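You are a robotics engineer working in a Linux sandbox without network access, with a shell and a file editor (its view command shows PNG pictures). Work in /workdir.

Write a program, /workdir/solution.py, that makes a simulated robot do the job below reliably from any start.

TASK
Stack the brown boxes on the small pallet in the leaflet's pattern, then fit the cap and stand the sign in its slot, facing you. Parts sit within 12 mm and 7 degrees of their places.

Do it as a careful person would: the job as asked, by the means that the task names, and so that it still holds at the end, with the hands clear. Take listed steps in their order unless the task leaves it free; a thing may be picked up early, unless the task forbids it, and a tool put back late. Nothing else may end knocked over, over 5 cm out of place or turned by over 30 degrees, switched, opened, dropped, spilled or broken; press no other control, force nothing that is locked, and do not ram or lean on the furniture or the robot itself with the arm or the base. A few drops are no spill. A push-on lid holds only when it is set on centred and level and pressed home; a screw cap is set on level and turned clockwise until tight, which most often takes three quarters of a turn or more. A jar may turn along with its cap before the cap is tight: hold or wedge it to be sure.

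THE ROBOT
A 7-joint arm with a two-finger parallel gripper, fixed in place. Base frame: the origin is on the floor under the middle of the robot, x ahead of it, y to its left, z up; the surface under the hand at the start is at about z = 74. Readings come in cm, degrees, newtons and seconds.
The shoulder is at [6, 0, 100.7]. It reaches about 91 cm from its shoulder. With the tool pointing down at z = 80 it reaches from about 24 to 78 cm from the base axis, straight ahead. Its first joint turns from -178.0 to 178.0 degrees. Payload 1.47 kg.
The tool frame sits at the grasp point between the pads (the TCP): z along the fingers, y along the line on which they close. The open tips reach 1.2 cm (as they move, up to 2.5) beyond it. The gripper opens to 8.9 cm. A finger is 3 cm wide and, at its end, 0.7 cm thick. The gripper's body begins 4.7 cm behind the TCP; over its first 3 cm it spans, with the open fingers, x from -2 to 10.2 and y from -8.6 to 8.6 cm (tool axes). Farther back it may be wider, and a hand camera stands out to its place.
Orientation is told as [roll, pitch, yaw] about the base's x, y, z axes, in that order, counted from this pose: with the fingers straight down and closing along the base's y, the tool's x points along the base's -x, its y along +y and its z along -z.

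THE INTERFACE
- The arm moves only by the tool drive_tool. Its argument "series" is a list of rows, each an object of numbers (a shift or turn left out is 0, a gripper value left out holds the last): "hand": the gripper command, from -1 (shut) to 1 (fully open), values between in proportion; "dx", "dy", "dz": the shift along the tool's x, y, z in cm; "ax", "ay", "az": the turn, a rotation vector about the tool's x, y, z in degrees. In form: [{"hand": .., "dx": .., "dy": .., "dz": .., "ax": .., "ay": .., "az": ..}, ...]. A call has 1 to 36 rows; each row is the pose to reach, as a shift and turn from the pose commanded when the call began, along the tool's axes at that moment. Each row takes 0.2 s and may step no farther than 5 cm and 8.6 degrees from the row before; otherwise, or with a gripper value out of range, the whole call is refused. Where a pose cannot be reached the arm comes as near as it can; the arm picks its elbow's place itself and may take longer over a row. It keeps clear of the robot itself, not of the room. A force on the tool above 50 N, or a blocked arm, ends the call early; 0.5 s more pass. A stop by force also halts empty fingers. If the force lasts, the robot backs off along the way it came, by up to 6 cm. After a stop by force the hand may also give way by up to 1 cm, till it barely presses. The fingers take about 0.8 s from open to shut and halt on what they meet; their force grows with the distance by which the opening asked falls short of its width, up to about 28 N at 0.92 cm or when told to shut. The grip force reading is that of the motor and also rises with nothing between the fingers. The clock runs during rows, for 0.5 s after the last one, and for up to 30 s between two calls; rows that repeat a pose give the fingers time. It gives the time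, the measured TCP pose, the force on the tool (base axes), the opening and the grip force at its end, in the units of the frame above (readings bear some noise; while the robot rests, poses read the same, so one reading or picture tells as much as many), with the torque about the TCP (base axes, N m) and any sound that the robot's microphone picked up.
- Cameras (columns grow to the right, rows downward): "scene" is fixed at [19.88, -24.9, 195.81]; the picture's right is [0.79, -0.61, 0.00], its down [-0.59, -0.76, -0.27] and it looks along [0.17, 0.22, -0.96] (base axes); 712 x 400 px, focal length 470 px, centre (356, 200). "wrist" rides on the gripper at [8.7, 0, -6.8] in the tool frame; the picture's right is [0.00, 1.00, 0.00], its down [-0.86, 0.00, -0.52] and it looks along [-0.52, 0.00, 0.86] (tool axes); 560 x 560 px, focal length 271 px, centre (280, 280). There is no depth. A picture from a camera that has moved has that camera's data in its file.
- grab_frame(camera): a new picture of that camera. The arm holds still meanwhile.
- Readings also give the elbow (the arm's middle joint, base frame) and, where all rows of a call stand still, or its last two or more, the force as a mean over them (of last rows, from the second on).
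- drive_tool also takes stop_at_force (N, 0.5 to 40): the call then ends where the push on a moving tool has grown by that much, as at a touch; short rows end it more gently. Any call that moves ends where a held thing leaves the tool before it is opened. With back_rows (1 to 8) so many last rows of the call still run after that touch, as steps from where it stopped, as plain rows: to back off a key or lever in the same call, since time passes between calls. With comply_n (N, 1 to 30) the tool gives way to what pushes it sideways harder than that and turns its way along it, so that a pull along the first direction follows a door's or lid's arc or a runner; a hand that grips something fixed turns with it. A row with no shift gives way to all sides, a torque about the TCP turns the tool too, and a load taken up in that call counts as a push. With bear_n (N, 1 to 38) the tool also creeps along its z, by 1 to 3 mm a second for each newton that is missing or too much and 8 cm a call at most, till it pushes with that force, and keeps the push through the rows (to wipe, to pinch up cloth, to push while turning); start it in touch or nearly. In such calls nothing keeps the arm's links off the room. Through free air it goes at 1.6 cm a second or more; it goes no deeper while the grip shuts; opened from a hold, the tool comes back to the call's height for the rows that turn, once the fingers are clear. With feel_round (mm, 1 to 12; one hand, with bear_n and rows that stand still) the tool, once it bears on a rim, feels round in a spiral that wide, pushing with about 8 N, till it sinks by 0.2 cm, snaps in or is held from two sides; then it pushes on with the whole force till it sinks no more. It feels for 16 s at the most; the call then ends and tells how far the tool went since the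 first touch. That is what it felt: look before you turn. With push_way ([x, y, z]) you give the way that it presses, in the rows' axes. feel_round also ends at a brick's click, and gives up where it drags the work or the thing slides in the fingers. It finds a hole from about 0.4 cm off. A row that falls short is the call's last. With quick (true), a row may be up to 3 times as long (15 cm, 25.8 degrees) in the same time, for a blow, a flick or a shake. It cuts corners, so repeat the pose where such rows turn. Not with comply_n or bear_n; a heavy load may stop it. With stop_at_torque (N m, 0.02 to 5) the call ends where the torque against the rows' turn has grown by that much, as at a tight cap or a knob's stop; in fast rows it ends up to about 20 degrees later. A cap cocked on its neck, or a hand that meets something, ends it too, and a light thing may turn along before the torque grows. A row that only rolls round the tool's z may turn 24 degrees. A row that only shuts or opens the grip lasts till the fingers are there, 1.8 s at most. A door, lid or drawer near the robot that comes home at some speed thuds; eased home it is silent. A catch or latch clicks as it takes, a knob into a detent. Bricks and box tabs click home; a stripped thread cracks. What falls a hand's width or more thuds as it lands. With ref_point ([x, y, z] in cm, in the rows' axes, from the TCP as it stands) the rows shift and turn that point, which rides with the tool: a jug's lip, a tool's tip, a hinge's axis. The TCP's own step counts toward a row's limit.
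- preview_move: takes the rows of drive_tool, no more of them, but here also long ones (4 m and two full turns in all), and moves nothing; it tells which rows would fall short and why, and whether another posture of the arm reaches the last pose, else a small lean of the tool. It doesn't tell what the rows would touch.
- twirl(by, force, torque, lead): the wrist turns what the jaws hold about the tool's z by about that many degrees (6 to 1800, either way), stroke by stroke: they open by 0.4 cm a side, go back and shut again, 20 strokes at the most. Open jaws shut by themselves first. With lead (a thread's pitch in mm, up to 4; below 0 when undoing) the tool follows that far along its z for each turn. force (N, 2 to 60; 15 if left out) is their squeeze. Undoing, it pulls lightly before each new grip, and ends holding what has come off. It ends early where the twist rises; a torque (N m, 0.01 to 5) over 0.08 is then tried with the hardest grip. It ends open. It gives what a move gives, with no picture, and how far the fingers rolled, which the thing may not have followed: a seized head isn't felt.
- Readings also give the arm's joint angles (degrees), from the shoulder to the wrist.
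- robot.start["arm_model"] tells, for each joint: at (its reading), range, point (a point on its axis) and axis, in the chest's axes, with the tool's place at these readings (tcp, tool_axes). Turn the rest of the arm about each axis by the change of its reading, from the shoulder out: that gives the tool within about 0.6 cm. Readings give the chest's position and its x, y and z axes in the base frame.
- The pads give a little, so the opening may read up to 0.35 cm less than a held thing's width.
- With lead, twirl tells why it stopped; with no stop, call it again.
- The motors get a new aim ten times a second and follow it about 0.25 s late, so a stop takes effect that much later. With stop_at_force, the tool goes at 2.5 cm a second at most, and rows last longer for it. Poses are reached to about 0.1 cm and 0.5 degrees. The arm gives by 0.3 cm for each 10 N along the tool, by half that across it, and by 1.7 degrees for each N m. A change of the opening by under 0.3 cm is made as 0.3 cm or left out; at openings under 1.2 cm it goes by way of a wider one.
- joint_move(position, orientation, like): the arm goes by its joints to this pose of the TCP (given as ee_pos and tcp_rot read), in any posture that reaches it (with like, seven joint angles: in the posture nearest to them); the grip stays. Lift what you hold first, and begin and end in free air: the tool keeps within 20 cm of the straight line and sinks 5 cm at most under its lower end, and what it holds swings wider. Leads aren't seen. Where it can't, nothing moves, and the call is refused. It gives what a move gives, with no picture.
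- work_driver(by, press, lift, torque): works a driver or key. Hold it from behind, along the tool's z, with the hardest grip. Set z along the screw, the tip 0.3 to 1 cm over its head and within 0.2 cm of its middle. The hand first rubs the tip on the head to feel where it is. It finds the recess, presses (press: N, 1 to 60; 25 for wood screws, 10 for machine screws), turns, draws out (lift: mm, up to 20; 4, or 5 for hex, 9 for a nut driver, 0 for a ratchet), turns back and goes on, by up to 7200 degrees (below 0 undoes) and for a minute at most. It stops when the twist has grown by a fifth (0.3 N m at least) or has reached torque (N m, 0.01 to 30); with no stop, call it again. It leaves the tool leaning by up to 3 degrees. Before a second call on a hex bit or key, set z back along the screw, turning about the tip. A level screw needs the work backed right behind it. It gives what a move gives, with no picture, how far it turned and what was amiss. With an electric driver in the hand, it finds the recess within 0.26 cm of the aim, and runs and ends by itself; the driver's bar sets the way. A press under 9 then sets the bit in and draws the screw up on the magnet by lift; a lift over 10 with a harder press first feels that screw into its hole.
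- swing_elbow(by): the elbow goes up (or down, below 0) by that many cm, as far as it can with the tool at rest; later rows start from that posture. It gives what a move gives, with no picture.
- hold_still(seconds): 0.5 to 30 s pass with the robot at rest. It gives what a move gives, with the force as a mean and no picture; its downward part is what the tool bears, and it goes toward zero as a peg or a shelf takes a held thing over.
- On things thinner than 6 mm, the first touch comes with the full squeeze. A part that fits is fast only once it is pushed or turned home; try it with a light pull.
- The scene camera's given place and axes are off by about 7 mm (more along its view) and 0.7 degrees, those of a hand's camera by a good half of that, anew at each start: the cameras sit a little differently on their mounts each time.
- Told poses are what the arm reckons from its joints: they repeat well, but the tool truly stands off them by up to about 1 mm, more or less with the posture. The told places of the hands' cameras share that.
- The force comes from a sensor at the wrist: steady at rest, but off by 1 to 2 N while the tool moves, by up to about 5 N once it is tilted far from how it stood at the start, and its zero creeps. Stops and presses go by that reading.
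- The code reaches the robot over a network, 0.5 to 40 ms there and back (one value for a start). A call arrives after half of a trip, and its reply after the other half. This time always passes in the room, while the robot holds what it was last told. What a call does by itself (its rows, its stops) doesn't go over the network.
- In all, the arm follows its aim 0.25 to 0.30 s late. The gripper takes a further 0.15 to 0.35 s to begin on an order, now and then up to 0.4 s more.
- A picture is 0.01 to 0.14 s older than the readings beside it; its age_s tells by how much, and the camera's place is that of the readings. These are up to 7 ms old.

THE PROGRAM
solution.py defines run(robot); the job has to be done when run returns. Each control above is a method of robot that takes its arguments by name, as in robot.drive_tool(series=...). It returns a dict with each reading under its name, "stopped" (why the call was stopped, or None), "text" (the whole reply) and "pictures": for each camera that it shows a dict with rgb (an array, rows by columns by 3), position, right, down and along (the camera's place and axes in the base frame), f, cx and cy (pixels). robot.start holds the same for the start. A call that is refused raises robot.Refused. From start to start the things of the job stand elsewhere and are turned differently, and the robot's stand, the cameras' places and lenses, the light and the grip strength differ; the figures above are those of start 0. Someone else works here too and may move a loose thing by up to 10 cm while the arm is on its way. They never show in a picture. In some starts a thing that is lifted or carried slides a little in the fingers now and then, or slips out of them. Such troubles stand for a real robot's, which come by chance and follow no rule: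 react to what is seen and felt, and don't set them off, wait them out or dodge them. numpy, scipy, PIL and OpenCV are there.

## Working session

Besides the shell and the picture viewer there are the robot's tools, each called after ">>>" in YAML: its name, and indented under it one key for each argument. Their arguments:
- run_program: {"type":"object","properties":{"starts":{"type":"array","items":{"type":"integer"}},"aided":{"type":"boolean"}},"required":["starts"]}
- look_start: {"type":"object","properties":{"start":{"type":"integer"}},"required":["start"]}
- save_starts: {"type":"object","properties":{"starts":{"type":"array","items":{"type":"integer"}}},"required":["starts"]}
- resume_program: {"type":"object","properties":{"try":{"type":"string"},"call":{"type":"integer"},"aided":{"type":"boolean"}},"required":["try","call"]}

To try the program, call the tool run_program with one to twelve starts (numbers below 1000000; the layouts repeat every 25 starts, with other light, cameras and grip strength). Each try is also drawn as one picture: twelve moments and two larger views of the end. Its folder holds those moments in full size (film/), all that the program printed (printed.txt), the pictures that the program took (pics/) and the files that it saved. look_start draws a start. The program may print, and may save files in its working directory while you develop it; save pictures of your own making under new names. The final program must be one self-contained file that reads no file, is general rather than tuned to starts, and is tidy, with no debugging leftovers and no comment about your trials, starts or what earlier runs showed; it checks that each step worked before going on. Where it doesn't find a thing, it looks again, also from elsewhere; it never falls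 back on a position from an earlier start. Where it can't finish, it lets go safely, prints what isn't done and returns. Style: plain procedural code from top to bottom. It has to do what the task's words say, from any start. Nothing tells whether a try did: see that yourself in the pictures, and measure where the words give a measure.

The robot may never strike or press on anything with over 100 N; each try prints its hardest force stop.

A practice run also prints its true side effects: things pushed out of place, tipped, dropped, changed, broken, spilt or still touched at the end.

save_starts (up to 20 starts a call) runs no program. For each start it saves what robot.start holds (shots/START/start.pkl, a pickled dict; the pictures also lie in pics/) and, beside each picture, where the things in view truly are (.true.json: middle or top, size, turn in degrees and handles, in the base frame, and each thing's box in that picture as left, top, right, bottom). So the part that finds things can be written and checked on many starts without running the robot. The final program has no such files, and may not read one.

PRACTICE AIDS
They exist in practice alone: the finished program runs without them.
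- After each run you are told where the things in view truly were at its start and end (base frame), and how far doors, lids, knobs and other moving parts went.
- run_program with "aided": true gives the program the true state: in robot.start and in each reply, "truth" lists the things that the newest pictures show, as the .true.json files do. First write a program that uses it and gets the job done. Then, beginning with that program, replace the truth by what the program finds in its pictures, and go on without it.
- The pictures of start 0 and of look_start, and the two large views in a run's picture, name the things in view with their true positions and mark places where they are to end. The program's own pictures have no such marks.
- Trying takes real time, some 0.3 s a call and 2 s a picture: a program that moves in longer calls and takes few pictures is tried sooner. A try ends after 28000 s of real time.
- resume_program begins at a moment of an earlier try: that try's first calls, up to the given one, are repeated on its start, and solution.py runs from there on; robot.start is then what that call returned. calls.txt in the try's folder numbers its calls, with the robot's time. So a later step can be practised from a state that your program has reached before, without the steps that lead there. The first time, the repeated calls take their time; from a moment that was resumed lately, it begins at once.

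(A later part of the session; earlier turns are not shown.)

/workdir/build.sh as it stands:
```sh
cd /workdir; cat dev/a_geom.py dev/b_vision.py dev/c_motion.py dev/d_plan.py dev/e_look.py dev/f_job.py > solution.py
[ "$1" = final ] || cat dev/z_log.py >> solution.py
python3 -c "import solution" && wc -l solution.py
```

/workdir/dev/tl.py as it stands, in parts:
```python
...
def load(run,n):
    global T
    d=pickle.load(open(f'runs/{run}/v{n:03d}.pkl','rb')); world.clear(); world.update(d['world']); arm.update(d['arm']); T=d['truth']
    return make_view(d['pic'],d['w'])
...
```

```bash
cd /workdir && cat dev/c_motion.py dev/d_plan.py
```

```text
# ---------------------------------------------------------------- the arm's shape and reach

def hand_axes(heading, tilt=0.0):
    """Fingers down with the camera toward the heading; a tilt points the fingers that way."""
    return turn("z", heading) @ turn("y", -tilt) @ FINGERS_DOWN


def wrist_place(tool):
    along = tool["R"][:, 2]
    flange = tool["p"] - HAND_LENGTH * along - SHOULDER
    return SHOULDER + flange - 7.6 * unit(flange - along * (flange @ along))


def stretch(tool):
    return float(np.linalg.norm(wrist_place(tool) - SHOULDER))


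def to_polar(tool):
    """A tool pose as seen from the shoulder: azimuth, radius, height, roll of the wrist and lean."""
    azimuth = bearing(tool["p"] - SHOULDER)
    axes = turn("z", -azimuth) @ tool["R"]
    lean = swing(-UP, axes[:, 2])
    return np.r_[azimuth, span(tool["p"], SHOULDER), tool["p"][2], bearing(spin(-lean) @ axes[:, 0]), lean]


def from_polar(polar):
    azimuth, radius, height, roll = polar[:4]
    place = SHOULDER + turn("z", azimuth) @ (radius, 0, height - SHOULDER[2])
    return pose(place, turn("z", azimuth) @ spin(polar[4:]) @ hand_axes(roll))


def forearm_of(tool):
    """The forearm's pose with the elbow up: at the wrist, its x pointing from the elbow to there."""
    wrist = wrist_place(tool)
    length = np.clip(stretch(tool), 10, 64.8)
    slope = np.arcsin(unit(wrist - SHOULDER)[2]) - np.arccos(min(1, (length ** 2 + 347) / (70.24 * length)))
    return pose(wrist, turn("z", bearing(wrist - SHOULDER)) @ turn("y", -np.degrees(slope)))


def reachable(tool):
    return 16 < stretch(tool) < LONGEST_STRETCH and tool["R"][2, 2] < -0.5 and abs(to_polar(tool)[3]) < 150


def wrung(tool):
    """Whether a steep lean folds the arm right up, or wrings the wrist round."""
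    _, sideways, bent = tool["R"][:, 2] @ forearm_of(tool)["R"] @ turn("y", 12.7)
    return tool["R"][2, 2] > -0.9 and (stretch(tool) < 26 or abs(sideways) > max(0.15, -1.5 * bent))


def drawn_in(tool):
    """The pose, brought toward the shoulder as far as the arm's length demands."""
    while stretch(tool) > LONGEST_STRETCH + 0.2 and span(tool["p"], SHOULDER) > 20:
        tool = shifted(tool, 0.2 * unit((SHOULDER - tool["p"]) * (1, 1, 0)))
    return tool


def arm_blocks(tool, opening):
    """The hand without its finger tips, the forearm, the camera and the wrist."""
    return (palm_blocks(tool, opening) + blocks(forearm_of(tool), [((-35, -8, -5), (5, 8, 5))])
            + blocks(tool, [((6, -2.4, -11), (11.5, 2.4, -4.6)), ((0, -2, -16), (10, 2, -8)),
                            ((-4.8, -4.8, -30), (4.8, 4.8, -15))]))


def room_for(tool, opening, solid):
    """How much more room than they need the fingers and the arm have at a pose."""
    return min(clearance(finger_blocks(tool, opening), solid) - 0.2, clearance(arm_blocks(tool, opening), solid) - 0.5)


def others(this):
    """All the known things but this one, which may be a moved copy or None."""
    return [thing for thing in world["things"] if thing["name"] != (this or {}).get("name") and not thing.get("lost")]


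def obstacles(this):
    return all_blocks(others(this)) + table_blocks()


# ---------------------------------------------------------------- moving

def note(reply):
    """Keeps a reply's readings; raises where the held thing has left the fingers."""
    arm["tool"] = pose(reply["ee_pos"] + arm["offset"], turn("xyz", reply["tcp_rot"]) @ np.diag([-1.0, 1, -1]))
    arm.update(opening=reply["grip_width"], force=np.array(reply["wrist_force"]), joints=reply["joint angles"],
               stopped=reply["stopped"])
    held = arm["held"]
    if held:
        held.update(compose(arm["tool"], arm["grip"]))
        if arm["opening"] < arm["held_opening"] / 2 or "left the tool" in (arm["stopped"] or ""):
            arm["held"] = None
            held["lost"] = True
            raise RuntimeError(f"the {held['kind']} slipped out of the fingers")


def look():
    view = make_view(arm["robot"].grab_frame(camera="wrist")["pictures"]["wrist"], arm["opening"])
    arm["offset"] = arm["offset"] + 0.3 * (view["tool"]["p"] - arm["tool"]["p"])
    arm["tool"] = view["tool"]
    return view


def follow(path, **how):
    """Drives the tool through a list of poses; False where the robot stopped on the way or fell short."""
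    base = arm["tool"]
    while path:
        rows = []
        for goal in path[:36]:
            step = compose(invert(base), goal)
            twist = spin_of(step["R"])
            if rows and np.linalg.norm(twist) > 165:
                break
            rows.append(dict(zip(("dx", "dy", "dz", "ax", "ay", "az"), np.r_[step["p"], twist].tolist())))
        note(arm["robot"].drive_tool(series=rows, **how))
        base, path = path[len(rows) - 1], path[len(rows):]
        left = compose(invert(base), arm["tool"])
        if arm["stopped"] or np.linalg.norm(left["p"]) > 1.2 or np.linalg.norm(spin_of(left["R"])) > 4:
            return False
    return True


def line(start, goal, step=3.0):
    twist = spin_of(goal["R"] @ start["R"].T)
    count = int(max(np.linalg.norm(goal["p"] - start["p"]) / step, np.linalg.norm(twist) / 7)) + 1
    return [nudged(start, np.r_[goal["p"] - start["p"], twist] * (i + 1) / count) for i in range(count)]


def move(goal, step=3.0, **how):
    return follow(line(arm["tool"], goal, step) + [goal], **how)


def settle(goal, within=0.05):
    """Takes up what a move has left of the way."""
    for _ in range(3):
        if np.linalg.norm(outward(goal, (0, 0, 5)) - outward(arm["tool"], (0, 0, 5))) > within:
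            move(goal, stop_at_force=6)


def set_opening(opening):
    note(arm["robot"].drive_tool(series=[{"hand": float(np.clip(2 * opening / FULL_OPENING - 1, -1, 1))}]))


def joint_move(goal):
    azimuth, radius, _, roll = to_polar(goal)[:4]
    angles = Rotation.from_matrix(goal["R"] @ np.diag([-1.0, 1, -1])).as_euler("xyz", degrees=True)
    try:
        note(arm["robot"].joint_move(position=goal["p"].tolist(), orientation=angles.tolist(),
                                     like=[float(a) for a in (azimuth, radius - 50, 0, 170 - radius, 0, 60, -roll)]))
    except arm["robot"].Refused:
        return False
    return not arm["stopped"]


def polar_path(start, end):
    change = end - start
    length = np.hypot(np.radians(change[0]) * max(start[1], end[1]), np.hypot(change[1], change[2]))
    twist = max(abs(change[0] + change[3]), abs(change[0])) + np.linalg.norm(change[4:])
    twist += abs(change[0]) * np.radians(max(np.linalg.norm(start[4:]), np.linalg.norm(end[4:]))) * (abs(change[3]) > 5)
    count = int(max(length / 4.0, twist / 7.5)) + 1
    return [drawn_in(from_polar(start + change * (i + 1) / count)) for i in range(count)]


def route(goal):
    """A path up, round the shoulder at the least height that clears everything, and down to the goal."""
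    solid = obstacles(arm["held"])
    start, end = to_polar(arm["tool"]), to_polar(goal)

    def free(tool):
        moving = finger_blocks(tool, arm["opening"]) + arm_blocks(tool, arm["opening"])
        if arm["held"]:
            moving += all_blocks(shifted(compose(tool, arm["grip"]), -by * UP) for by in np.linspace(0, arm["sag"], 3))
        return clearance(moving, solid) > 1.8

    high_start, high_end = start.copy(), end.copy()
    for height in max(start[2], end[2]) + np.arange(0, 30, 1.5):
        high_start[2] = high_end[2] = height
        across = polar_path(high_start, high_end)
        if all(free(tool) for tool in [drawn_in(from_polar(high_start))] + across):
            break
    else:
        raise RuntimeError("there is no free way for the arm")
    up, down = polar_path(start, high_start), polar_path(high_end, end)
    return up + up[-1:] + across + across[-1:] + down + down[-1:]


def rise(by, **how):
    start = to_polar(arm["tool"])
    path = polar_path(start, start + by * np.eye(7)[2])
    return follow(path + path[-1:], **how)


def lookout(azimuth, radius, tilt=30.0):
    return pose(SHOULDER + turn("z", azimuth) @ (radius, 0, 11), hand_axes(azimuth, tilt))


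def twisted():
    return abs(arm["joints"][2]) > 60 or abs(arm["joints"][4]) > 80


def untwist():
    """Brings the arm into its plain posture, elbow up, high over the table."""
    rise(max(1.0, SHOULDER[2] - arm["tool"]["p"][2]))
    azimuth = to_polar(arm["tool"])[0]
    goals = [lookout(azimuth + aside, radius, 10) for radius, aside in product((48, 38, 58), (0, 25, -25, 50, -50))]
    if not any(joint_move(goal) for goal in goals):
        note(arm["robot"].swing_elbow(by=15))


def travel(goal):
    if not follow(route(goal)):
        untwist()
        if not follow(route(goal)):
            raise RuntimeError("the arm did not get to its goal")


def viewpoint(target, roll=0.0, tilt=25.0, distance=27.0):
    """A pose from which the wrist camera has the target a little above the middle of its picture."""
    axes = hand_axes(bearing(target - SHOULDER) + roll, tilt)
    tool = pose(target - axes @ outward(TOLD_MOUNT, (0, -0.25 * distance, distance)), axes)
    out = unit((target - SHOULDER) * (1, 1, 0))
    cramped = 24 - (outward(tool, (0, 0, -HAND_LENGTH)) - SHOULDER) @ out
    return drawn_in(shifted(tool, max(0, cramped) * out))


def look_from(tool):
    """Takes a picture from a pose, or from as much higher as it takes to keep clear of things."""
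    while room_for(drawn_in(tool), arm["opening"], obstacles(arm["held"])) < 1.5:
        tool = shifted(tool, UP)
    travel(tool)
    return look()


def look_beside(tool, by):
    return [look_from(shifted(tool, side * by * tool["R"][:, 1])) for side in (-1, 1)]


def clear_hand(opening):
    """Sets the opening of the empty hand, lifting it first where it is among things."""
    if room_for(arm["tool"], FULL_OPENING, obstacles(None)) < 2.5:
        rise(6)
    set_opening(opening)


# ---------------------------------------------------------------- planning

def of_kind(*kinds):
    return [thing for thing in world["things"] if thing["kind"] in kinds]


def both_ways(goal):
    return [goal, {**goal, "R": goal["R"] @ turn("z", 180)}]


def miss(thing, goal):
    """How far the worst corner of a thing is from its place, whichever way round it stands."""
    points = corners(blocks(thing))
    return min(np.linalg.norm(outward(way, inward(thing, points)) - points, axis=1).max() for way in both_ways(goal))


def stack_places():
    """The boxes' places, in an order in which only the last of a layer has a neighbour beside the fingers."""
    pallet = of_kind("pallet")[0]
    places, floor = [], 0.0
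    for kind, side in LAYERS:
        for quarter in range(4):
            axes = pallet["R"] @ turn("z", 90 * side * (quarter + 1))
            middle = (side * (2.5 + BOX_GAP / 2), -5.5 - BOX_GAP / 2, floor + BOX_HEIGHT[kind] / 2)
            places.append(pose(pallet["p"] + axes @ middle, axes, kind=kind, aside=axes @ (0.5 * side, -0.5, 0)))
        floor += BOX_HEIGHT[kind]
    return places


def handle_of(thing):
    """The block that a thing is held by, and which of its axes is nearest to upright."""
    middle, axes, half = blocks(thing)[1 if thing["kind"] == "cap" else 0]
    return middle, axes, half, int(np.abs(axes[2]).argmax())


def fits(tool, opening, solid):
    return reachable(tool) and room_for(tool, opening, solid) > 0


def grips(thing, extra=()):
    """The tool poses that can take a thing by two upright faces, the handiest first."""
    middle, axes, half, upright = handle_of(thing)
    up = axes[:, upright] * np.sign(axes[2, upright])
    solid = obstacles(thing) + all_blocks([thing, *extra])
    choices = [(abs(tilt - 1) / 10 + abs(offset) * 0.7, tilt, offset)
               for tilt in (0, 12, -12, 24, -24, 35, -35, 45, -45, 55) for offset in (0, 1, -1, 1.9, -1.9, 3.4, -3.4)]
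    narrow = [axis for axis in range(3) if axis != upright and half[axis] < 2.8]
    for (cost, tilt, offset), across, way in product(sorted(choices), narrow, (1, -1)):
        along, width, slant = 3 - across - upright, 2 * half[across], np.sin(np.radians(tilt))
        ahead = way * axes[:, along]
        tool_axes = np.column_stack([ahead, np.cross(ahead, up), -up]) @ turn("y", tilt)
        for depth, spare in ((3.6, 2.0), (2.5, 2.0), (2.2, 1.2)) if abs(offset) < half[along] - 0.5 else ():
            depth = min(depth + abs(slant), 2 * half[upright] - 0.55) - 1.55 * abs(slant)
            tips = middle + (half[upright] - depth) * up + (offset + 1.2 * slant) * ahead
            tool = pose(tips - tip_length(width) * tool_axes[:, 2], tool_axes)
            if fits(tool, width + spare, solid):
                yield {**tool, "up": up, "width": width, "opening": width + spare, "cost": cost - spare}
                break


def plan_carry(thing, goals):
    """The handiest pair of a grip and a goal at which that grip can let the thing go, or None."""
    solid = obstacles(thing)
    best, least = None, np.inf
    for grip in grips(thing):
        if grip["cost"] > least:
            break
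        for rank, goal in enumerate(goals):
            tool = compose(goal, compose(invert(thing), grip))
            if not reachable(tool):
                continue
            cost = grip["cost"] + 0.02 * rank + sum((to_polar(end)[3] / 130) ** 4 for end in (grip, tool))
            if wrung(grip) or wrung(tool):
                cost += 2 if thing["R"][2, 2] > 0.8 else np.inf
            if cost < least and fits(tool, grip["width"] + RELEASE + 0.4, solid):
                best, least = (grip, goal), cost
    return best


def on_table(thing, overhang=0.0):
    points = corners(blocks(thing))[:, :2].tolist()
    return all(cv2.pointPolygonTest(world["outline"], point, True) > -overhang for point in points)


def way_in(thing):
    """The room that a far thing needs to be drawn straight into reach."""
    back = (SHOULDER - thing["p"]) * (1, 1, 0)
    return all_blocks(shifted(thing, by * unit(back)) for by in np.arange(3, np.linalg.norm(back) - 67, 3))


def poses_at(place, kind, stances):
    """The ways in which a thing can rest on the table at a place."""
    spots = [pose(place, turn("z", bearing(place - SHOULDER) + yaw) @ spin(stance), kind=kind)
             for yaw in range(0, 360, 45) for stance in stances]
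    return [shifted(spot, (world["table"] - corners(blocks(spot))[:, 2].min()) * UP) for spot in spots]


def free_spots(thing, stances):
    """Poses on the table with room all round and away from the pallet, the roomy and near ones first."""
    solid = all_blocks(others(thing)) + blocks(of_kind("pallet")[0], [((-14, -14, -3), (14, 14, 20))])
    solid += [block for other in others(thing) if other["kind"] in BOX_HEIGHT for block in way_in(other)]
    spots = [spot for radius in range(34, 68, 3) for azimuth in np.arange(-100, 101, 170 / radius)
             for spot in poses_at(SHOULDER + turn("z", azimuth) @ (radius, 0, 0), thing["kind"], stances)]
    spots = [{**spot, "room": clearance(blocks(spot), solid)} for spot in spots if on_table(spot)]
    return sorted((spot for spot in spots if spot["room"] > 1.7),
                  key=lambda spot: (spot["room"] < 3, span(spot["p"], thing["p"])))


def turning_spots(box, stances, next_stances):
    """Free spots, other than its present one, from which a box can be turned on into one of the next stances."""
    spots, goals = (some[::len(some) // 150 | 1] for some in (free_spots(box, stances), free_spots(box, next_stances)))
    return list(islice((spot for spot in spots if miss(spot, box) > 1.5 and plan_carry({**box, **spot}, goals)), 20))


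def plan_halfway(thing):
    """A carry that leaves a thing upright on a free spot or, if it has tumbled, a step nearer to that."""
    plan = plan_carry(thing, free_spots(thing, UPRIGHT))
    if plan or thing["kind"] not in BOX_HEIGHT or thing["R"][2, 2] > 0.8:
        return plan
    return (plan_carry(thing, turning_spots(thing, ON_END, UPRIGHT))
            or plan_carry(thing, free_spots(thing, ON_END))
            or plan_carry(thing, turning_spots(thing, LYING, ON_END)))


def pressing_poses(thing):
    """Poses in which the shut finger tips bear on a thing's top, each with the point that they touch."""
    middle, axes, half, upright = handle_of(thing)
    narrow, long = sorted((half[axis] * axes[:, axis] for axis in range(3) if axis != upright), key=np.linalg.norm)
    for roll, tilt in ((0, 30), (0, 45), (20, 45), (20, 52), (35, 52), (35, 58), (0, 5), (90, 25), (50, 25)):
        for side in {roll, -roll}:
            tool_axes = hand_axes(bearing(middle - SHOULDER) + side, tilt)
            for along, across in product((0, 0.25, -0.25), (0, 0.55, -0.55)):
                point = middle + half[upright] * UP + along * long + across * narrow
                yield pose(point - tool_axes @ (-1.3, 0, tip_length(0)), tool_axes), point


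def easy_to_grip(thing):
    farther = shifted(thing, 1.5 * unit((thing["p"] - SHOULDER) * (1, 1, 0)))
    return all(next(grips(there), {"cost": np.inf})["cost"] < 1.5 for there in (farther, thing))


def plan_drag(thing, room):
    """A pressing pose and the shortest chain of shifts to where the thing is easy to grip, or None."""
    solid = all_blocks(others(thing))
    room = min(room, clearance(blocks(thing), solid) - 0.05)
    _, axes, half = blocks(thing)[0]
    steps = [(1, 0), (-1, 0), (0, 1), (0, -1), (1, 1), (1, -1), (-1, 1), (-1, -1)]
    grid = 1.5 * of_kind("pallet")[0]["R"][:, :2]
    easy = {(0, 0): False}
    for tool, point in pressing_poses(thing):
        # A step must leave the line of the load inside the thing's foot, or it would tip.
        lever = TABLE_FRICTION * (point[2] - world["table"])
        loads = [0.8 * (point - thing["p"]) * (1, 1, 0) + lever * unit(grid @ step) for step in steps]
        safe = [step for step, load in zip(steps, loads) if (np.abs(load @ axes) < half - 0.4).all()]
        ways = {(0, 0): []}
        queue = [(0, 0)] if fits(tool, 0, solid) else []
        for cell in queue:
            if cell not in easy:
                easy[cell] = easy_to_grip(shifted(thing, grid @ cell))
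            if easy[cell]:
                return tool, ways[cell]
            for new in [(cell[0] + x, cell[1] + y) for x, y in safe]:
                if new not in ways and len(ways[cell]) < 20:
                    ways[new] = ways[cell] + [grid @ new]
                    moved, hand = shifted(thing, grid @ new), shifted(tool, grid @ new)
                    if on_table(moved, 1.5) and clearance(blocks(moved), solid) > room and fits(hand, 0, solid):
                        queue.append(new)
    return None


def lies_over(thing, place):
    """Whether a thing is in the way of something that is lifted from a place or lowered to it."""
    return any(clearance(blocks(thing), blocks(shifted(place, height * UP))) < -0.7 for height in range(1, 16, 2))


def hemmed_in(box, place):
    """Whether filling a place would leave no room to grip a box that can be gripped now."""
    return span(box["p"], place["p"]) < 22 and not any(grips(box, [place])) and any(grips(box))
```

```bash
cd /workdir && cat dev/e_look.py
```

```text
# ---------------------------------------------------------------- looking round

def look_round(azimuths, radius):
    side = 1 if to_polar(arm["tool"])[0] > 0 else -1
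    return [look_from(lookout(side * azimuth, radius)) for azimuth in azimuths]


def find_all(views, least):
    """The pallet, the cap and the boxes, as far as the views show them."""
    things = [thing for thing in (find_pallet(views, *ALL_OVER, least), find_cap(views, *ALL_OVER)) if thing]
    return things + [box for kind in BOX_HEIGHT for box in find_boxes(kind, views, *ALL_OVER, things, least)[:4]]


def remember(things):
    world["things"] = [{**thing, "name": i} for i, thing in enumerate(things) if thing]


def survey():
    """Calibrates the wrist camera and finds everything on the table."""
    set_opening(FULL_OPENING)
    untwist()
    views = []
    for widest, count, radius in ((70, 5, 48), (88, 6, 58), (80, 5, 38)):
        views += look_round(np.linspace(widest, -widest, count), radius)
        balance_colours(views)
        remember(find_all(views, 0.35))
        if not of_kind("pallet"):
            continue
        close = [look_from(viewpoint(of_kind("pallet")[0]["p"], *how)) for how in ((-120, 0), (0, 25), (120, 10))]
        calibrate(world["things"], views + close, (0.8, 0.4, 0.2))
        things = find_all(views, 0.55)
        calibrate(things, views + close, (0.3, 0.2))
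        sign = find_sign(views, *ALL_OVER, things)
        if sign and len(things) == 2 + 4 * len(LAYERS):
            things += [sign, pose(sign["p"] - SIGN_TOP * UP, sign["R"], kind="holder")]
            world["outline"] = find_table(views, things)
            remember(things + [find_leaflet(views, things[0])])
            return
    raise RuntimeError("not all of the things were found")


def refind(thing, views):
    """Brings a thing's pose up to date; False, and the thing is lost, where it is not about where it was."""
    seen, least = None, 0.55 - 0.1 * min(2, thing.get("false alarms", 0))
    for shifts in ((0,), (0.7, -0.7), (2, -2, 3.5, -3.5, 5, -5)):
        guesses = [shifted(thing, by * thing["R"][:, 0] * (1, 1, 0)) for by in shifts]
        to_beat = seen["score"] + 0.04 * shifts[0] if seen else least
        if to_beat < 0.97:
            seen = best_of(guesses, views, others(thing), to_beat) or seen
    thing.update(seen or {"lost": True})
    return seen is not None


def look_about(middle, stances, distance):
    clear_hand(FULL_OPENING)
    return [look_from(viewpoint(middle, roll, tilt, distance)) for roll, tilt in stances]


def recheck(middle, radius, views):
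    """Measures anew what stands uncovered about a place."""
    loose = [thing for thing in of_kind("cap", *BOX_HEIGHT) if not thing.get("lost")]
    for thing in loose:
        covered = any(lies_over(other, thing) for other in loose if other is not thing)
        if span(thing["p"], middle) < radius and not covered:
            refind(thing, views)


def look_over(middle):
    recheck(middle, 13, look_about(middle, ((-40, 15), (40, 15)), 26))


def find_upright(thing, views, middle, radius):
    """A lost thing that stands the right way up, on the table or on a level of the stack."""
    rest, pallet = others(thing), of_kind("pallet")[0]["p"]
    floors = np.cumsum([PALLET_HEIGHT, *BOX_HEIGHT.values()])
    if thing["kind"] == "sign":
        found = [find_sign(views, middle, radius, rest),
                 find_sign(views, pallet, 20, rest, floors[-1] + CAP_PLATE + SIGN_HEIGHT)]
    elif thing["kind"] == "cap":
        found = [find_cap(views, middle, radius, rest), find_cap(views, pallet, 20, rest, floors[-1] + CAP_PLATE)]
    else:
        found = find_boxes(thing["kind"], views, middle, radius, rest)
        for floor in floors:
            found += find_boxes(thing["kind"], views, pallet, 20, rest, floor=floor)
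    return max(filter(None, found), key=lambda guess: guess["score"], default=None)


def find_anyhow(thing, views, middle, radius):
    upright = find_upright(thing, views, middle, radius)
    if upright and upright["score"] > 0.88:
        return upright
    both = filter(None, (upright, find_tumbled(thing["kind"], views, middle, radius, others(thing))))
    return max(both, key=lambda guess: guess["score"] + 0.05 * (guess is upright), default=None)


def search(thing):
    """Looks for a lost thing, first about where it was, then all over the table."""
    middle = np.r_[thing["p"][:2], world["table"] + 4]
    for _ in range(3):
        views = look_about(middle, ((-90, -12), (0, 15), (0, 40), (90, -12)), 34)
        recheck(middle, 18, views)
        found = find_anyhow(thing, views, middle, 24)
        if found and span(found["p"], middle) < 11:
            if miss(found, thing) < 0.7:
                thing["false alarms"] = thing.get("false alarms", 0) + 1
            thing.update(found, lost=False)
            return
        found = found or find_anyhow(thing, look_round(np.linspace(85, -85, 9), 48), *ALL_OVER)
        if not found:
            break
        middle = found["p"]
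    raise RuntimeError(f"the {thing['kind']} was not found")
```

```bash
cd /workdir && cat dev/f_job.py; cat dev/z_log.py; cat drop.sh; cat dev/z_drop.py
```

```text
# ---------------------------------------------------------------- handling

def confirm(thing, views):
    before = dict(thing)
    if not refind(thing, views) or miss(thing, before) > 0.7:
        raise RuntimeError(f"the {thing['kind']} is not where it was")


def approach(thing, tool):
    """Looks at a thing from over a pose planned for it; gives that pose as it now should be."""
    relative = compose(invert(thing), tool)
    above = shifted(tool, HOVER * UP)
    confirm(thing, look_beside(above, 12) if thing["kind"] == "sign" else [look_from(above)])
    return drawn_in(compose(thing, relative))


def pick_up(thing, grip):
    clear_hand(grip["opening"])
    tool = approach(thing, grip)
    travel(shifted(tool, 7 * grip["up"]))
    if not move(tool, 0.5, stop_at_force=TOUCH) and arm["tool"]["p"][2] > tool["p"][2] + 0.4:
        thing["lost"] = True
        raise RuntimeError(f"the fingers met something beside the {thing['kind']}")
    if thing["kind"] != "sign":
        confirm(thing, [look()])
    set_opening(0)
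    if abs(arm["opening"] + 0.1 - grip["width"]) > min(0.45, 0.55 * grip["width"]):
        set_opening(grip["opening"])
        thing["lost"] = True
        raise RuntimeError(f"the fingers did not get hold of the {thing['kind']}")
    arm.update(held=thing, grip=centred(compose(invert(arm["tool"]), thing)), held_opening=arm["opening"],
               origin=dict(thing))
    # A thing that slides in a grip off its middle swings down, and needs that much more room under it.
    arm["sag"] = min(7.0, 0.7 + 3.5 * span(outward(tool, (0, 0, 1)), thing["p"]))
    thing["carried"] = thing.get("carried", 0) + 1
    move(drawn_in(shifted(arm["tool"], 3 * UP)), 0.8)


def centred(grip):
    """A thing's pose in the tool's axes, squared and centred as the shut fingers leave it."""
    across = grip["R"][:, np.abs(grip["R"][1]).argmax()]
    squaring = spin(swing(across * np.sign(across[1]), np.array([0, 1.0, 0])))
    return pose(squaring @ grip["p"] * (1, 0, 1), squaring @ grip["R"], kind=grip["kind"])


def tool_for(goal):
    return compose(goal, invert(arm["grip"]))


def check_grip():
    """Measures how the held thing sits in the fingers, since it may have slid."""
    view, held = look(), arm["held"]
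    x, y, z = view["tool"]["R"].T
    freedom = [np.r_[x, 0, 0, 0], np.r_[0.1 * y, 0, 0, 0], np.r_[z, 0, 0, 0], np.r_[0, 0, 0, z], np.r_[0, 0, 0, 10 * y]]
    guesses = [nudged(held, np.r_[along * x - down * UP, pitch * y])
               for pitch, along, down in product((0, 15, -15), (0, 0.8, -0.8, 1.8, -1.8), (0, 0.8))]
    seen = (best_of(guesses[:6], [view], others(held), 0.8, freedom=freedom, reaches=(0.5, 0.25, 0.12))
            or best_of(guesses, [view], others(held), 0.5, freedom=freedom, reaches=(0.9, 0.5, 0.25, 0.12)))
    if seen and angle_between(seen["R"][:, 0], held["R"][:, 0]) < 2.5:
        seen = fit({**seen, "R": held["R"]}, [view], others(held), freedom[:-1], (0.25, 0.12))
    if seen:
        arm["grip"] = centred(compose(invert(view["tool"]), seen))


def set_down(goal):
    """Lowers the held thing to its goal, clear of its neighbours till the last moment, and lets it go as it bears."""
    thing = arm["held"]
    aside = goal.get("aside", np.zeros(3))
    lift = BOX_HEIGHT.get(thing["kind"], CAP_HEIGHT) + 2.0
    travel(tool_for(shifted(goal, aside + (lift + arm["sag"]) * UP)))
    for _ in range(2):
        check_grip()
        tool = tool_for(goal)
        if room_for(tool, arm["opening"] + RELEASE, obstacles(thing)) < -0.2:
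            raise RuntimeError(f"the {thing['kind']} has slid too far in the fingers")
        move(shifted(tool, aside + lift * UP))
        if move(shifted(tool, aside + 0.5 * UP), 0.5, stop_at_force=TOUCH):
            settle(shifted(tool, 0.4 * UP), 0.1)
            if not move(shifted(tool, -1.2 * UP), 0.15, stop_at_force=TOUCH):
                if thing["p"][2] < goal["p"][2] + 0.4 and span(thing["p"], goal["p"]) < 0.5:
                    break
        move(shifted(tool, aside + (lift + 1.0) * UP), 1.5)
    else:
        world["doubt"] = goal["p"]
        raise RuntimeError(f"the {thing['kind']} did not come to rest at its place")
    let_go(goal)
    refind(thing, [look()])


def let_go(goal):
    arm["held"].update(p=goal["p"], R=goal["R"])
    arm["held"] = None
    set_opening(arm["opening"] + RELEASE)
    rise(HOVER)


def lower_and_lose():
    """Lowers the held thing just as it hangs, and lets it go where it bears."""
    held = arm["held"]
    move(shifted(arm["tool"], (world["table"] - arm["tool"]["p"][2]) * UP), 0.3, stop_at_force=TOUCH)
    let_go(held)
    held["lost"] = True


def put_aside():
    """Sets the held thing on a free spot of the table or back where it was, upright if the grip allows it."""
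    held = arm["held"]
    spots = free_spots(held, UPRIGHT) + [arm["origin"]]
    for spot in spots:
        if span(spot["p"], held["p"]) > 5 and fits(tool_for(spot), arm["opening"] + RELEASE, obstacles(held)):
            return set_down(spot)
    spot = max(spots, key=lambda spot: spot.get("room", 0) + 2 * on_table(spot, -4))
    travel(from_polar(np.r_[to_polar(spot)[:2], to_polar(arm["tool"])[2:]]))
    return lower_and_lose()


def drag(thing):
    """Draws a thing over the table with the shut finger tips, toward where it can be gripped."""
    plan = plan_drag(thing, 1.2) or plan_drag(thing, 0.5)
    if not plan:
        raise RuntimeError(f"there is no way to get at the {thing['kind']}")
    clear_hand(FULL_OPENING)
    tool, shifts = approach(thing, plan[0]), plan[1][:6]
    set_opening(0)
    move(shifted(tool, 1.2 * UP), 0.5, stop_at_force=TOUCH)
    if move(shifted(tool, -0.8 * UP), 0.15, stop_at_force=3):
        thing["lost"] = True
        raise RuntimeError(f"the finger tips did not meet the {thing['kind']}")
    start = arm["tool"]
    stations = [start] + [shifted(start, shift) for shift in shifts]
    path = [row for a, b in zip(stations, stations[1:]) for row in line(a, b, 0.45)]
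    follow(path + path[-1:], bear_n=4, push_way=(start["R"].T @ -UP).tolist())
    thing["p"] = thing["p"] + (arm["tool"]["p"] - start["p"]) * (1, 1, 0)
    rise(HOVER)
    set_opening(FULL_OPENING)
    refind(thing, [look()])


def bring(thing, goals, waiting=()):
    """Takes a thing to one of its goals or, where no grip does that, a step nearer to being able to."""
    waiting = (*waiting, thing["name"])
    for other in of_kind("cap", *BOX_HEIGHT):
        if other["name"] not in waiting and other["p"][2] > thing["p"][2] + 0.5 and lies_over(other, thing):
            return bring(other, [], waiting)
    plan = any(grips(thing)) and (plan_carry(thing, goals) or plan_halfway(thing))
    if plan:
        pick_up(thing, plan[0])
        return set_down(plan[1])
    for box in loose_boxes():
        near = clearance(blocks(box), blocks(thing) + way_in(thing)) < 1.5
        if box["name"] not in waiting and near and any(grips(box)):
            return bring(box, [], waiting)
    return drag(thing)


# ---------------------------------------------------------------- the job

def sits(thing, place):
    """Whether a thing is at a place; a box that has been handled again is let off more lightly."""
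    allowed = min(0.25 + 0.2 * thing.get("carried", 0), 0.85) if thing["kind"] in BOX_HEIGHT else 0.85
    return thing["kind"] == place["kind"] and not thing.get("lost") and miss(thing, place) < allowed


def open_places():
    return [place for place in stack_places() if not any(sits(box, place) for box in of_kind(place["kind"]))]


def loose_boxes():
    places = stack_places()
    return [box for box in of_kind(*BOX_HEIGHT) if not any(sits(box, place) for place in places)]


def fill(place):
    """One step toward a box at its place in the stack."""
    loose = loose_boxes()
    urgent = [box for box in loose if lies_over(box, place) or hemmed_in(box, place)]
    choice = [box for box in urgent + sorted(loose, key=lambda box: -span(box["p"], SHOULDER)) if box["kind"] == place["kind"]]
    chosen = next((box for box in choice if plan_carry(box, both_ways(place))), choice[0])
    in_the_way = [box for box in urgent if box is not chosen]
    if in_the_way:
        bring(in_the_way[0], [])
    else:
        bring(chosen, both_ways(place))
    if not any(other["kind"] == place["kind"] for other in open_places()):
        world["doubt"] = np.r_[of_kind("pallet")[0]["p"][:2], place["p"][2]]


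def cap_place():
    """The cap's place, centred on the top layer as it stands."""
    pallet = of_kind("pallet")[0]
    points = inward(pallet, corners(all_blocks(of_kind(LAYERS[-1][0]))))
    middle = (points.min(axis=0) + points.max(axis=0))[:2] / 2
    return compose(pallet, pose(np.r_[middle, sum(BOX_HEIGHT.values()) + CAP_PLATE], np.eye(3), kind="cap"))


def sign_place():
    return compose(of_kind("cap")[0], pose((0, 0, SIGN_HEIGHT + 0.05), np.eye(3), kind="sign"))


def slot_in(goal):
    """Feels for the slot with the held sign's tab, nearest places first, and lets the sign go in it."""
    tool = tool_for(goal)
    travel(shifted(tool, (RIDGE_HEIGHT + 3.5) * UP))
    move(shifted(tool, (RIDGE_HEIGHT + 0.6) * UP), 0.3, stop_at_force=TOUCH)
    rim = arm["tool"]["p"][2] - tool["p"][2] - (0 if arm["stopped"] else 0.6)
    for along, across in sorted(product(range(-3, 4), range(-2, 3)), key=lambda step: np.hypot(1.4 * step[0], step[1])):
        aim = shifted(tool, goal["R"] @ (0.4 * along, 0.12 * across, 0))
        settle(shifted(aim, (rim + 0.6) * UP), 0.04)
        move(shifted(aim, -0.6 * UP), 0.12, stop_at_force=TOUCH + 1)
        height = arm["tool"]["p"][2] - tool["p"][2]
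        if height < rim - 1.3:
            let_go(goal)
            return
        rim = max(rim, height)
        move(shifted(aim, (rim + 0.6) * UP), 0.5)
    raise RuntimeError("the sign did not go into its slot")


def stand_sign():
    sign, cap = of_kind("sign")[0], of_kind("cap")[0]
    # The side that faces away from the pallet in the holder comes to face the robot.
    place = min(both_ways(sign_place()), key=lambda way: angle_between(turn("z", 45) @ way["R"][:, 0], sign["R"][:, 0]))
    in_cap = compose(invert(cap), place)
    if not arm["held"]:
        plan = plan_carry(sign, [place]) or plan_carry(sign, both_ways(place))
        if not plan:
            raise RuntimeError("there is no way to grip the sign")
        pick_up(sign, plan[0])
        in_cap = compose(invert(cap), plan[1])
    tool = tool_for(compose(cap, in_cap))
    confirm(cap, look_beside(shifted(tool, (RIDGE_HEIGHT + 3.5) * UP), 3))
    slot_in(compose(cap, in_cap))
    refind(sign, look_beside(shifted(tool, HOVER * UP), 12))


def still_to_do():
    if "outline" not in world:
        return ["finding the things"]
    left = [f"placing a {place['kind']} box" for place in open_places()]
    if left or not sits(of_kind("cap")[0], cap_place()):
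        left.append("fitting the cap")
    if left or not sits(of_kind("sign")[0], sign_place()):
        left.append("standing the sign")
    return left


def do_next():
    """Does one step of the first thing that is still to be done."""
    lost = [thing for thing in world["things"] if thing.get("lost")]
    if "outline" not in world:
        survey()
    elif arm["held"] and arm["held"]["kind"] != "sign":
        put_aside()
    elif arm["held"] and lost:
        slot_in(holder_place())
    elif twisted() and not arm["held"]:
        clear_hand(FULL_OPENING)
        untwist()
    elif lost:
        search(lost[0])
    elif "doubt" in world and not arm["held"]:
        look_over(world.pop("doubt"))
    elif open_places():
        fill(open_places()[0])
    elif not sits(of_kind("cap")[0], cap_place()):
        bring(of_kind("cap")[0], both_ways(cap_place()))
    else:
        stand_sign()


def holder_place():
    return {**shifted(of_kind("holder")[0], SIGN_TOP * UP), "kind": "sign"}


def leave_off(last_resort):
    """Puts away what is held, at the last resort by lowering it where it is, and lifts the hand clear."""
    if arm["held"] and last_resort:
        lower_and_lose()
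    elif arm["held"] and arm["held"]["kind"] == "sign":
        slot_in(holder_place())
    elif arm["held"]:
        put_aside()
    rise(max(1.0, world["table"] + 32 - arm["tool"]["p"][2]))


def run(robot):
    arm.clear()
    world.clear()
    arm.update(robot=robot, offset=np.zeros(3), held=None)
    world.update(mount=dict(TOLD_MOUNT), table=TABLE, things=[])
    note(robot.start)
    troubles = []
    for _ in range(MOST_STEPS):
        if not still_to_do() or (len(troubles) >= 5 and len(set(troubles[-5:])) == 1):
            break
        try:
            do_next()
        except (RuntimeError, robot.Refused) as trouble:
            print(f"Trouble: {trouble}")
            troubles.append((str(trouble), len(still_to_do())))
    for last_resort in (False, False, True):
        try:
            leave_off(last_resort)
            break
        except (RuntimeError, robot.Refused) as trouble:
            print(f"Trouble: {trouble}")
    print("Not done: " + ", ".join(still_to_do()) if still_to_do() else "Done.")


# ==== development logging
import pickle as _pk, time as _tm, traceback as _tb
np.set_printoptions(precision=2,suppress=True,linewidth=220)
_NM={'bell':'bell box','lamp':'lamp box','pad':'pad box','pallet':'small pallet','cap':'pallet cap','sign':'header sign','leaflet':'leaflet'}
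_D={'n':0,'pic':0,'truth':None,'f':None}
def _log(*a):
    print(*a,file=_D['f'],flush=True) if _D['f'] else None
def _err(t):
    c=[x for x in _D['truth'] or [] if x['name']==_NM.get(t['kind'])]
    if not c: return ''
    pts=inward(t,corners(blocks(t))); m=outward(t,(pts.min(0)+pts.max(0))/2)
    x=min(c,key=lambda x:np.linalg.norm(x['centre']-m))
    return f"ERR {m-x['centre']} {wrap(bearing(t['R'][:,0])-x['yaw'],180):.0f} tilt {x['tilt']}"
class _Rob:
    def __init__(s,r): s.r=r; s.start=r.start; s.Refused=r.Refused
    def __getattr__(s,name):
        def call(**kw):
            _D['n']+=1
            try: o=getattr(s.r,name)(**kw)
            except s.r.Refused as e:
                _log('   #',_D['n'],name,'REFUSED',e); raise
            if name=='grab_frame':
                _D['pic']+=1; _D['truth']=o.get('truth')
                _pk.dump(dict(pic=o['pictures'][kw['camera']],truth=o.get('truth'),w=arm['opening'],world=world,arm={k:v for k,v in arm.items() if k!='robot'}),open('v%03d.pkl'%_D['pic'],'wb'))
                _log('   #',_D['n'],'pic',_D['pic'])
            else:
                _log('   #',_D['n'],name[:5],len(kw.get('series',[])),{k:v for k,v in kw.items() if k in('stop_at_force','bear_n')} or '','t',o['time'],o['ee_pos'],o['tcp_rot'],'F',o['wrist_force'],'w',o['grip_width'],np.round(o['joint angles']).astype(int),'el',round(o['elbow'][2]),(o['stopped'] or '')[:70],' '.join(l for l in o['text'].split('\n') if 'sound' in l or 'heard' in l or 'thud' in l))
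            return o
        return call
def _wrap(name,before=None,after=None):
    f=globals()[name]
    def g(*a,**k):
        if before: _log(name,before(*a,**k))
        try: r=f(*a,**k)
        except RuntimeError as e:
            if name=='do_next': _log('TROUBLE',e)
            raise
        if after: _log(name,'->',after(r,*a,**k))
        return r
    globals()[name]=g
def _th(t): return f"{t['kind']}{t.get('name','')} {t['p']} {bearing(t['R'][:,0]):.1f} up {t['R'][2]} s {t.get('score',0):.2f} e {t.get('edges',0):.2f}"
_wrap('survey',None,lambda r:f"mount {world['mount']['p']-TOLD_MOUNT['p']} "+''.join('\n     '+_th(t) for t in world['things']))
_wrap('pick_up',lambda t,g:_th(t)+f" grip {inward(t,g['p'])} {to_polar(g)[3:]} open {g['opening']:.1f}")
_wrap('set_down',lambda g:_th(g))
_wrap('drag',_th)
_wrap('look_over',str)
_wrap('untwist',str)
_wrap('lower_and_lose',str)
_wrap('slot_in',_th)
_wrap('search',_th,lambda r,t:_th(t)+' '+_err(t))
def _rf(t,v,*a,**k): _D['b']=dict(t); return ''
_wrap('refind',_rf,lambda r,t,v,*a,**k:f"{r} {_th(t)} moved {t['p']-_D['b']['p']} miss {miss(t,_D['b']):.2f} {_err(t)}")
def _cg(): _D['g']=arm['grip']; return ''
_wrap('check_grip',_cg,lambda r:f"{arm['grip']['p']-_D['g']['p']} {spin_of(arm['grip']['R']@_D['g']['R'].T)} {_err({**arm['held'],**compose(arm['tool'],arm['grip'])})}")
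_wrap('do_next')
_run=run
def run(robot):
    _D['f']=open('log.txt','w'); t0=_tm.process_time()
    try: _run(_Rob(robot))
    except Exception: _log(_tb.format_exc()); print(_tb.format_exc()[-400:])
    print('calls',_D['n'],'pics',_D['pic'],'cpu',round(_tm.process_time()-t0))
cd /workdir; sh build.sh; echo "$1" >> solution.py; cat dev/z_drop.py >> solution.py; python3 -c "import solution"

# ==== practice only: drops things on purpose to test the recovery
_sd=set_down; _rng=np.random.default_rng(); _todo=set(DROPS())
def set_down(goal):
    t=arm['held']
    if t['name'] not in _todo: return _sd(goal)
    _todo.remove(t['name'])
    a,b=to_polar(arm['tool']),to_polar(tool_for(shifted(goal,(7+arm['sag'])*UP))); s=_rng.choice(SHARES); tilt=_rng.choice(TILTS)
    p=a+s*(b-a); p[2]=max(b[2],89) if tilt else b[2]; tool=from_polar(p); tool['R']=tool['R']@turn('y',tilt*np.sign(np.cos(np.radians(p[3]))))
    while min(room_for(tool,7,obstacles(t)),clearance(blocks(compose(tool,arm['grip'])),obstacles(t)))<2: tool=shifted(tool,UP)
    travel(tool); _log('DROP',_th(t),s,tilt); print('DROP',t['kind'],s,tilt)
    arm['held']=None; t['lost']=True; set_opening(arm['opening']+0.5)
    raise RuntimeError('dropped')
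```

```bash
cd /workdir && sed -n 160,250p dev/b_vision.py; cat dev/stats.py; cat lg.sh rows.sh dev/sub.py dev/tl.py; ls; ls runs 2>/dev/null | tail -3
```

```text
    enough = len(scores) >= min(2, len(sums)) or sum(sums.values())[1] > 50
    return float(min(scores)) if enough else 0.0


# ---------------------------------------------------------------- fitting edges

def edge_matches(thing, view, reach, others=()):
    """Points on a thing's edges, the edges' normals in the picture and where the picture has each edge.

    Also gives how many points were looked for. The reach of the search is in cm."""
    camera = camera_of(view)
    kind = thing["kind"]
    rows, steps = [], []
    for a, b, inside, step in lines(kind, inward(thing, camera["p"])):
        count = int(np.sqrt(40 * np.linalg.norm(b - a)))
        for share in (np.arange(count) + 0.5) / count:
            point = a + share * (b - a)
            rows.append((point, point + 0.05 * unit(b - a), point + 0.05 * unit(inside - point)))
            steps.append(step)
    rows = outward(thing, np.reshape(rows, (-1, 3, 3)))
    # An outline can't be made out in front of more cardboard.
    blurred = hidden(camera["p"], 3 * rows[:, 0] - 2 * camera["p"], all_blocks(others), 0.2)
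    blurred &= np.array([step == "outline" for step in steps], bool)
    seen = np.flatnonzero(in_sight(view, rows[:, 0], all_blocks([thing, *others])) & ~blurred)
    if len(seen) == 0:
        return np.zeros((0, 3)), np.zeros((0, 2)), np.zeros((0, 2)), 0
    points, steps = rows[seen, 0], [steps[i] for i in seen]
    pixels = project(view, points)
    tangents = unit(project(view, rows[seen, 1]) - pixels)
    normals = tangents[:, ::-1] * (1, -1)
    normals *= np.where(((project(view, rows[seen, 2]) - pixels) * normals).sum(axis=1) < 0, -1, 1)[:, None]
    reaches = np.clip(reach * view["f"] / distances(view, points), 2.0, 30.0)[:, None]
    offsets = np.arange(-np.ceil(reaches.max()) - 3, np.ceil(reaches.max()) + 3.1, 0.5)
    places = pixels[:, None] + offsets[:, None] * normals[:, None]
    profile = sum(sample(view["rgb"], places + side * tangents[:, None]) for side in (-1.2, 0, 1.2))
    change = (np.roll(profile, -2, axis=1) - np.roll(profile, 2, axis=1)) / profile.mean(axis=1, keepdims=True)
    change = np.stack([change.mean(axis=2) / 2, change[..., 0] - change[..., 1], change[..., 2] - change[..., 1]], 2)
    strength = np.linalg.norm(change, axis=2)
    for step in set(steps):
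        these = np.array([other == step for other in steps])
        if isinstance(step, str):
            tints = {"brown", *(face[4] for face in faces(kind))} - {"dark"} if step == "outline" else {step}
            own = sum(sample(tint_map(view, tint), places[these]) for tint in tints)
            strength[these] *= (0.1 + 0.9 * np.roll(own, -4, axis=1)) * (1 - 0.8 * np.roll(own, 4, axis=1))
        else:
            strength[these] = change[these] @ unit(np.multiply(step, (0.5, 1, 1)))
    peaks = (strength >= np.roll(strength, 1, axis=1)) & (strength > np.roll(strength, -1, axis=1))
    rating = strength * peaks * (np.abs(offsets) <= reaches) * (1 - 0.5 * (offsets / reaches) ** 2)
    best, each = rating.argmax(axis=1).clip(1, len(offsets) - 2), np.arange(len(points))
    before, at, after = (strength[each, best + i] for i in (-1, 0, 1))
    found = offsets[best] + 0.25 * (after - before) / np.maximum(2 * at - before - after, 1e-9)
    good = rating[each, best] > 0.04
    return points[good], normals[good], (pixels + found[:, None] * normals)[good], len(points)


def edge_errors(view, points, normals, targets):
    """The misses across the edges in pixels, and how they grow as each point is shifted."""
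    camera = camera_of(view)
    local = inward(camera, points)
    slopes = np.column_stack([normals, -(normals * local[:, :2]).sum(axis=1) / local[:, 2]]) * view["f"] / local[:, 2:]
    return ((project(view, points) - targets) * normals).sum(axis=1), slopes @ camera["R"].T


def twist_slopes(points, slopes, pivot):
    return np.hstack([slopes, np.radians(np.cross(points - pivot, slopes))])


def nudged(thing, twist):
    return {**thing, "p": thing["p"] + twist[:3], "R": spin(twist[3:]) @ thing["R"]}


def fit(thing, views, others=(), freedom=None, reaches=(0.8, 0.4, 0.2)):
    """Moves a thing till its edges lie on the pictures'; "edges" tells the share that then do.

    The rows of freedom are the shifts and turns that it may make, at their likely sizes;
    without it, the thing slides and turns on a level."""
    freedom = np.diag([2, 2, 0, 0, 0, 20.0]) if freedom is None else np.asarray(freedom, float)
    for reach in reaches:
        matches = [(view, *edge_matches(thing, view, reach, others)) for view in views]
        wanted = sum(match[4] for match in matches)
        matches = [(view, inward(thing, points), normals, targets) for view, points, normals, targets, _ in matches]
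        if sum(len(match[1]) for match in matches) < 10:
            return {**thing, "edges": 0.0}
        for _ in range(6):
            errors, rows = [], []
            for view, local, normals, targets in matches:
                points = outward(thing, local)
                error, slopes = edge_errors(view, points, normals, targets)
                errors.append(error)
                rows.append(twist_slopes(points, slopes, thing["p"]) @ freedom.T)
            errors, rows = np.concatenate(errors), np.vstack(rows)
import sys,glob,re,numpy as np
np.set_printoptions(precision=2,suppress=True)
S=[];M=[]
for f in sorted(sum([glob.glob(f'runs/{a}*/log.txt') for a in sys.argv[1:]],[])):
    L=open(f).read().split('\n'); out=[]; picks=0; cur=''; tries=0; el=999; j7=0; Fm=0; prev=''
    for l in L:
        if l.startswith('pick_up'): cur=l.split()[1]; picks+=1
        if l.startswith('check_grip ->'):
            a,b=[np.array(x.split(),float) for x in re.findall(r'\[(.*?)\]',l)[:2]]
            if abs(a).max()>.27 or abs(b).max()>2: out.append(f'slide {cur} {a[[0,2]]} {b[1]:.1f} '+re.sub(' +',' ',l[l.find('ERR'):]))
        m=re.match(r'refind -> True .* s ([\d.]+) .* miss ([\d.]+)',l)
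        if m:
            S.append(float(m[1]))
            if float(m[2])>.4: out.append(f'miss {cur} {m[2]}')
        if l.startswith('search'): 
            p=np.array(re.search(r'\[(.*?)\]',l)[1].split(),float)
            if '->' in l: out.append(f'found {l.split()[2]} {(p-p0)[:2]} z{p[2]:.1f} '+re.sub(' +',' ',re.search(r'up \[.*?\]',l)[0]))
            p0=p
        if l.startswith('TROUBLE'): out.append('!'+l[8:])
        m=re.search(r"F \[(.*?)\] w \S+ \[(.*?)\] el (\d+) ?(.*)",l)
        if m:
            el=min(el,int(m[3])); j7=max(j7,abs(int(m[2].split()[6]))); Fm=max(Fm,np.linalg.norm(eval(m[1])))
            if cur.startswith('sign') and "'stop_at_force': 5" in l: tries+=1
            if m[4].strip() and 'force on the tool changed' not in m[4] and 'left the tool' not in m[4]: out.append('STOP '+l.split()[1]+' '+m[4][:90])
        if 'REFUSED' in l or 'Traceback' in l: out.append(l.strip()[:80])
    print(f.split('/')[1],'picks',picks,'ins',tries,'el',el,'j7',j7,'F %.0f'%Fm,*list(dict.fromkeys(out))[:9],sep=' | ' if 0 else ' ')
print('scores',np.percentile(S,[0,1,5,25]))
grep -v -E '^   #|^refind $|^check_grip $|^     ' runs/$1/log.txt | sed -e 's/up \[ *-\?0\. *-\?0\. *1\.\] //; s/s 0.00 e 0.00//; s/  */ /g'
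# rows.sh RUN FROM_REGEX NTH N : raw log lines, condensed
awk -v re="$2" -v k=$3 '$0~re{c++} c>=k{print}' runs/$1/log.txt | grep -v -E '^refind $|^check_grip $' | sed -e "s/{'stop_at_force': /{/; s/stopped in row \([0-9]*\): the force on the tool changed.*/STOP \1/; s/up \[0. 0. 1.\] //; s/s 0.00 e 0.00//; s/drive //; s/ t [0-9.]* / /; s/  */ /g" | cut -c1-170 | head -$4
def sub(f,*pairs):
    s=open(f).read()
    for x,y in pairs:
        assert s.count(x)==1,(s.count(x),x); s=s.replace(x,y)
    open(f,'w').write(s)
def fn(f,name,new):
    import re
    s=open(f).read(); i=s.index('\ndef '+name+'(')+1; m=re.search(r'\n\n\n(?=\S|$)',s[i:]); j=i+m.start() if m else len(s)
    open(f,'w').write(s[:i]+new.strip('\n')+s[j:] if new else s[:i]+s[j+3:])
import sys,pickle,time,glob,json
exec(''.join(open('dev/'+f+'.py').read() for f in ('a_geom','b_vision','c_motion','d_plan','e_look','f_job')))
np.set_printoptions(precision=2,suppress=True,linewidth=200)
NM={'bell':'bell box','lamp':'lamp box','pad':'pad box','pallet':'small pallet','cap':'pallet cap','sign':'header sign','leaflet':'leaflet'}
def load(run,n):
    global T
    d=pickle.load(open(f'runs/{run}/v{n:03d}.pkl','rb')); world.clear(); world.update(d['world']); arm.update(d['arm']); T=d['truth']
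    return make_view(d['pic'],d['w'])
def err(t):
    c=[x for x in T or [] if x['name']==NM.get(t['kind'])]
    if not c: return np.full(4,np.nan)
    pts=inward(t,corners(blocks(t))); m=outward(t,(pts.min(0)+pts.max(0))/2)
    x=min(c,key=lambda x:np.linalg.norm(x['centre']-m))
    return np.r_[m-x['centre'],wrap(bearing(t['R'][:,0])-x['yaw'],180)]
def draw(view,t,oth=(),size=640,reach=0.3,pad=25):
    q=project(view,corners(blocks(t))).clip(0,560); c=(q.min(0)+q.max(0))/2; h=(q.max(0)-q.min(0)).max()/2+pad; s=size/(2*h)
    M=np.array([[s,0,-s*(c[0]-h)],[0,s,-s*(c[1]-h)]])
    im=cv2.warpAffine((view['rgb']-8).clip(0,255).astype(np.uint8),M,(size,size),flags=cv2.INTER_CUBIC)
    if reach:
      P,N,Tg,n=edge_matches(t,view,reach,oth)
      for a,b in zip(project(view,P),Tg):
        cv2.circle(im,tuple((M@np.r_[b,1]).round().astype(int).tolist()),2,(0,255,255),-1); cv2.circle(im,tuple((M@np.r_[a,1]).round().astype(int).tolist()),1,(255,0,0),-1)
    return im
def save(ims,cols=2):
    while len(ims)%cols: ims.append(ims[0]*0)
    cv2.imwrite('pics/m.png',np.vstack([np.hstack(ims[i:i+cols]) for i in range(0,len(ims),cols)])[...,::-1])
body.py
build.sh
dev
drop.sh
e.py
lg.sh
mont.py
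o.txt
pics
rows.sh
runs
shots
solution.py
start0
survey.py
survey.txt
t.py
017_start23
017_start24
017_start8
```

View /workdir/start0/pics/000_scene.png

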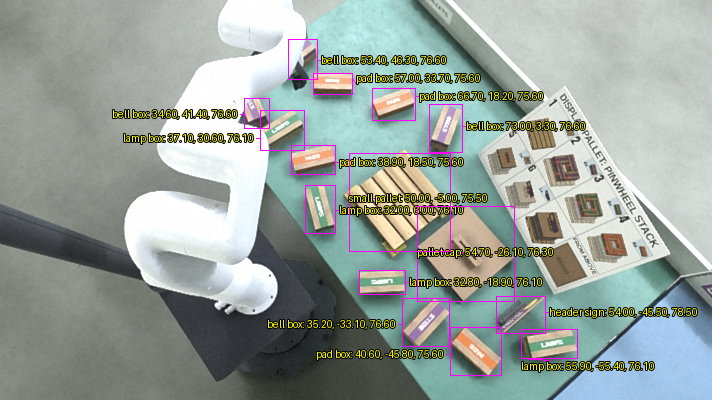

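```bash
cd /workdir && ls shots/0 shots/0/pics; python3 - <<'E'
import json
t=json.load(open('shots/0/pics/000_scene.true.json'))
print([x for x in (t if isinstance(t,list) else t['things']) if 'leaf' in x['name']])
E
ls runs | tr '\n' ' '
```

```text
shots/0:
pics
start.pkl

shots/0/pics:
000_scene.json
000_scene.png
000_scene.true.json
000_wrist.json
000_wrist.png
000_wrist.true.json
[]
002_start1 004_start0 005_start0 006_start100 006_start101 006_start102 006_start103 006_start107 006_start112 006_start116 006_start119 007_start101 008_start0 009_start0 010_start1 010_start16 010_start4 011_start1 011_start12 011_start14 011_start18 011_start22 011_start3 011_start4 011_start7 011_start8 011_start9 012_start14 013_start14 014_start10 014_start11 014_start13 014_start15 014_start17 014_start19 014_start2 014_start3 014_start4 014_start5 014_start6 014_start7 015_start0 015_start19 015_start20 015_start21 015_start23 015_start24 016_start1 016_start19 016_start21 016_start23 016_start24 016_start8 017_start1 017_start19 017_start23 017_start24 017_start8 
```

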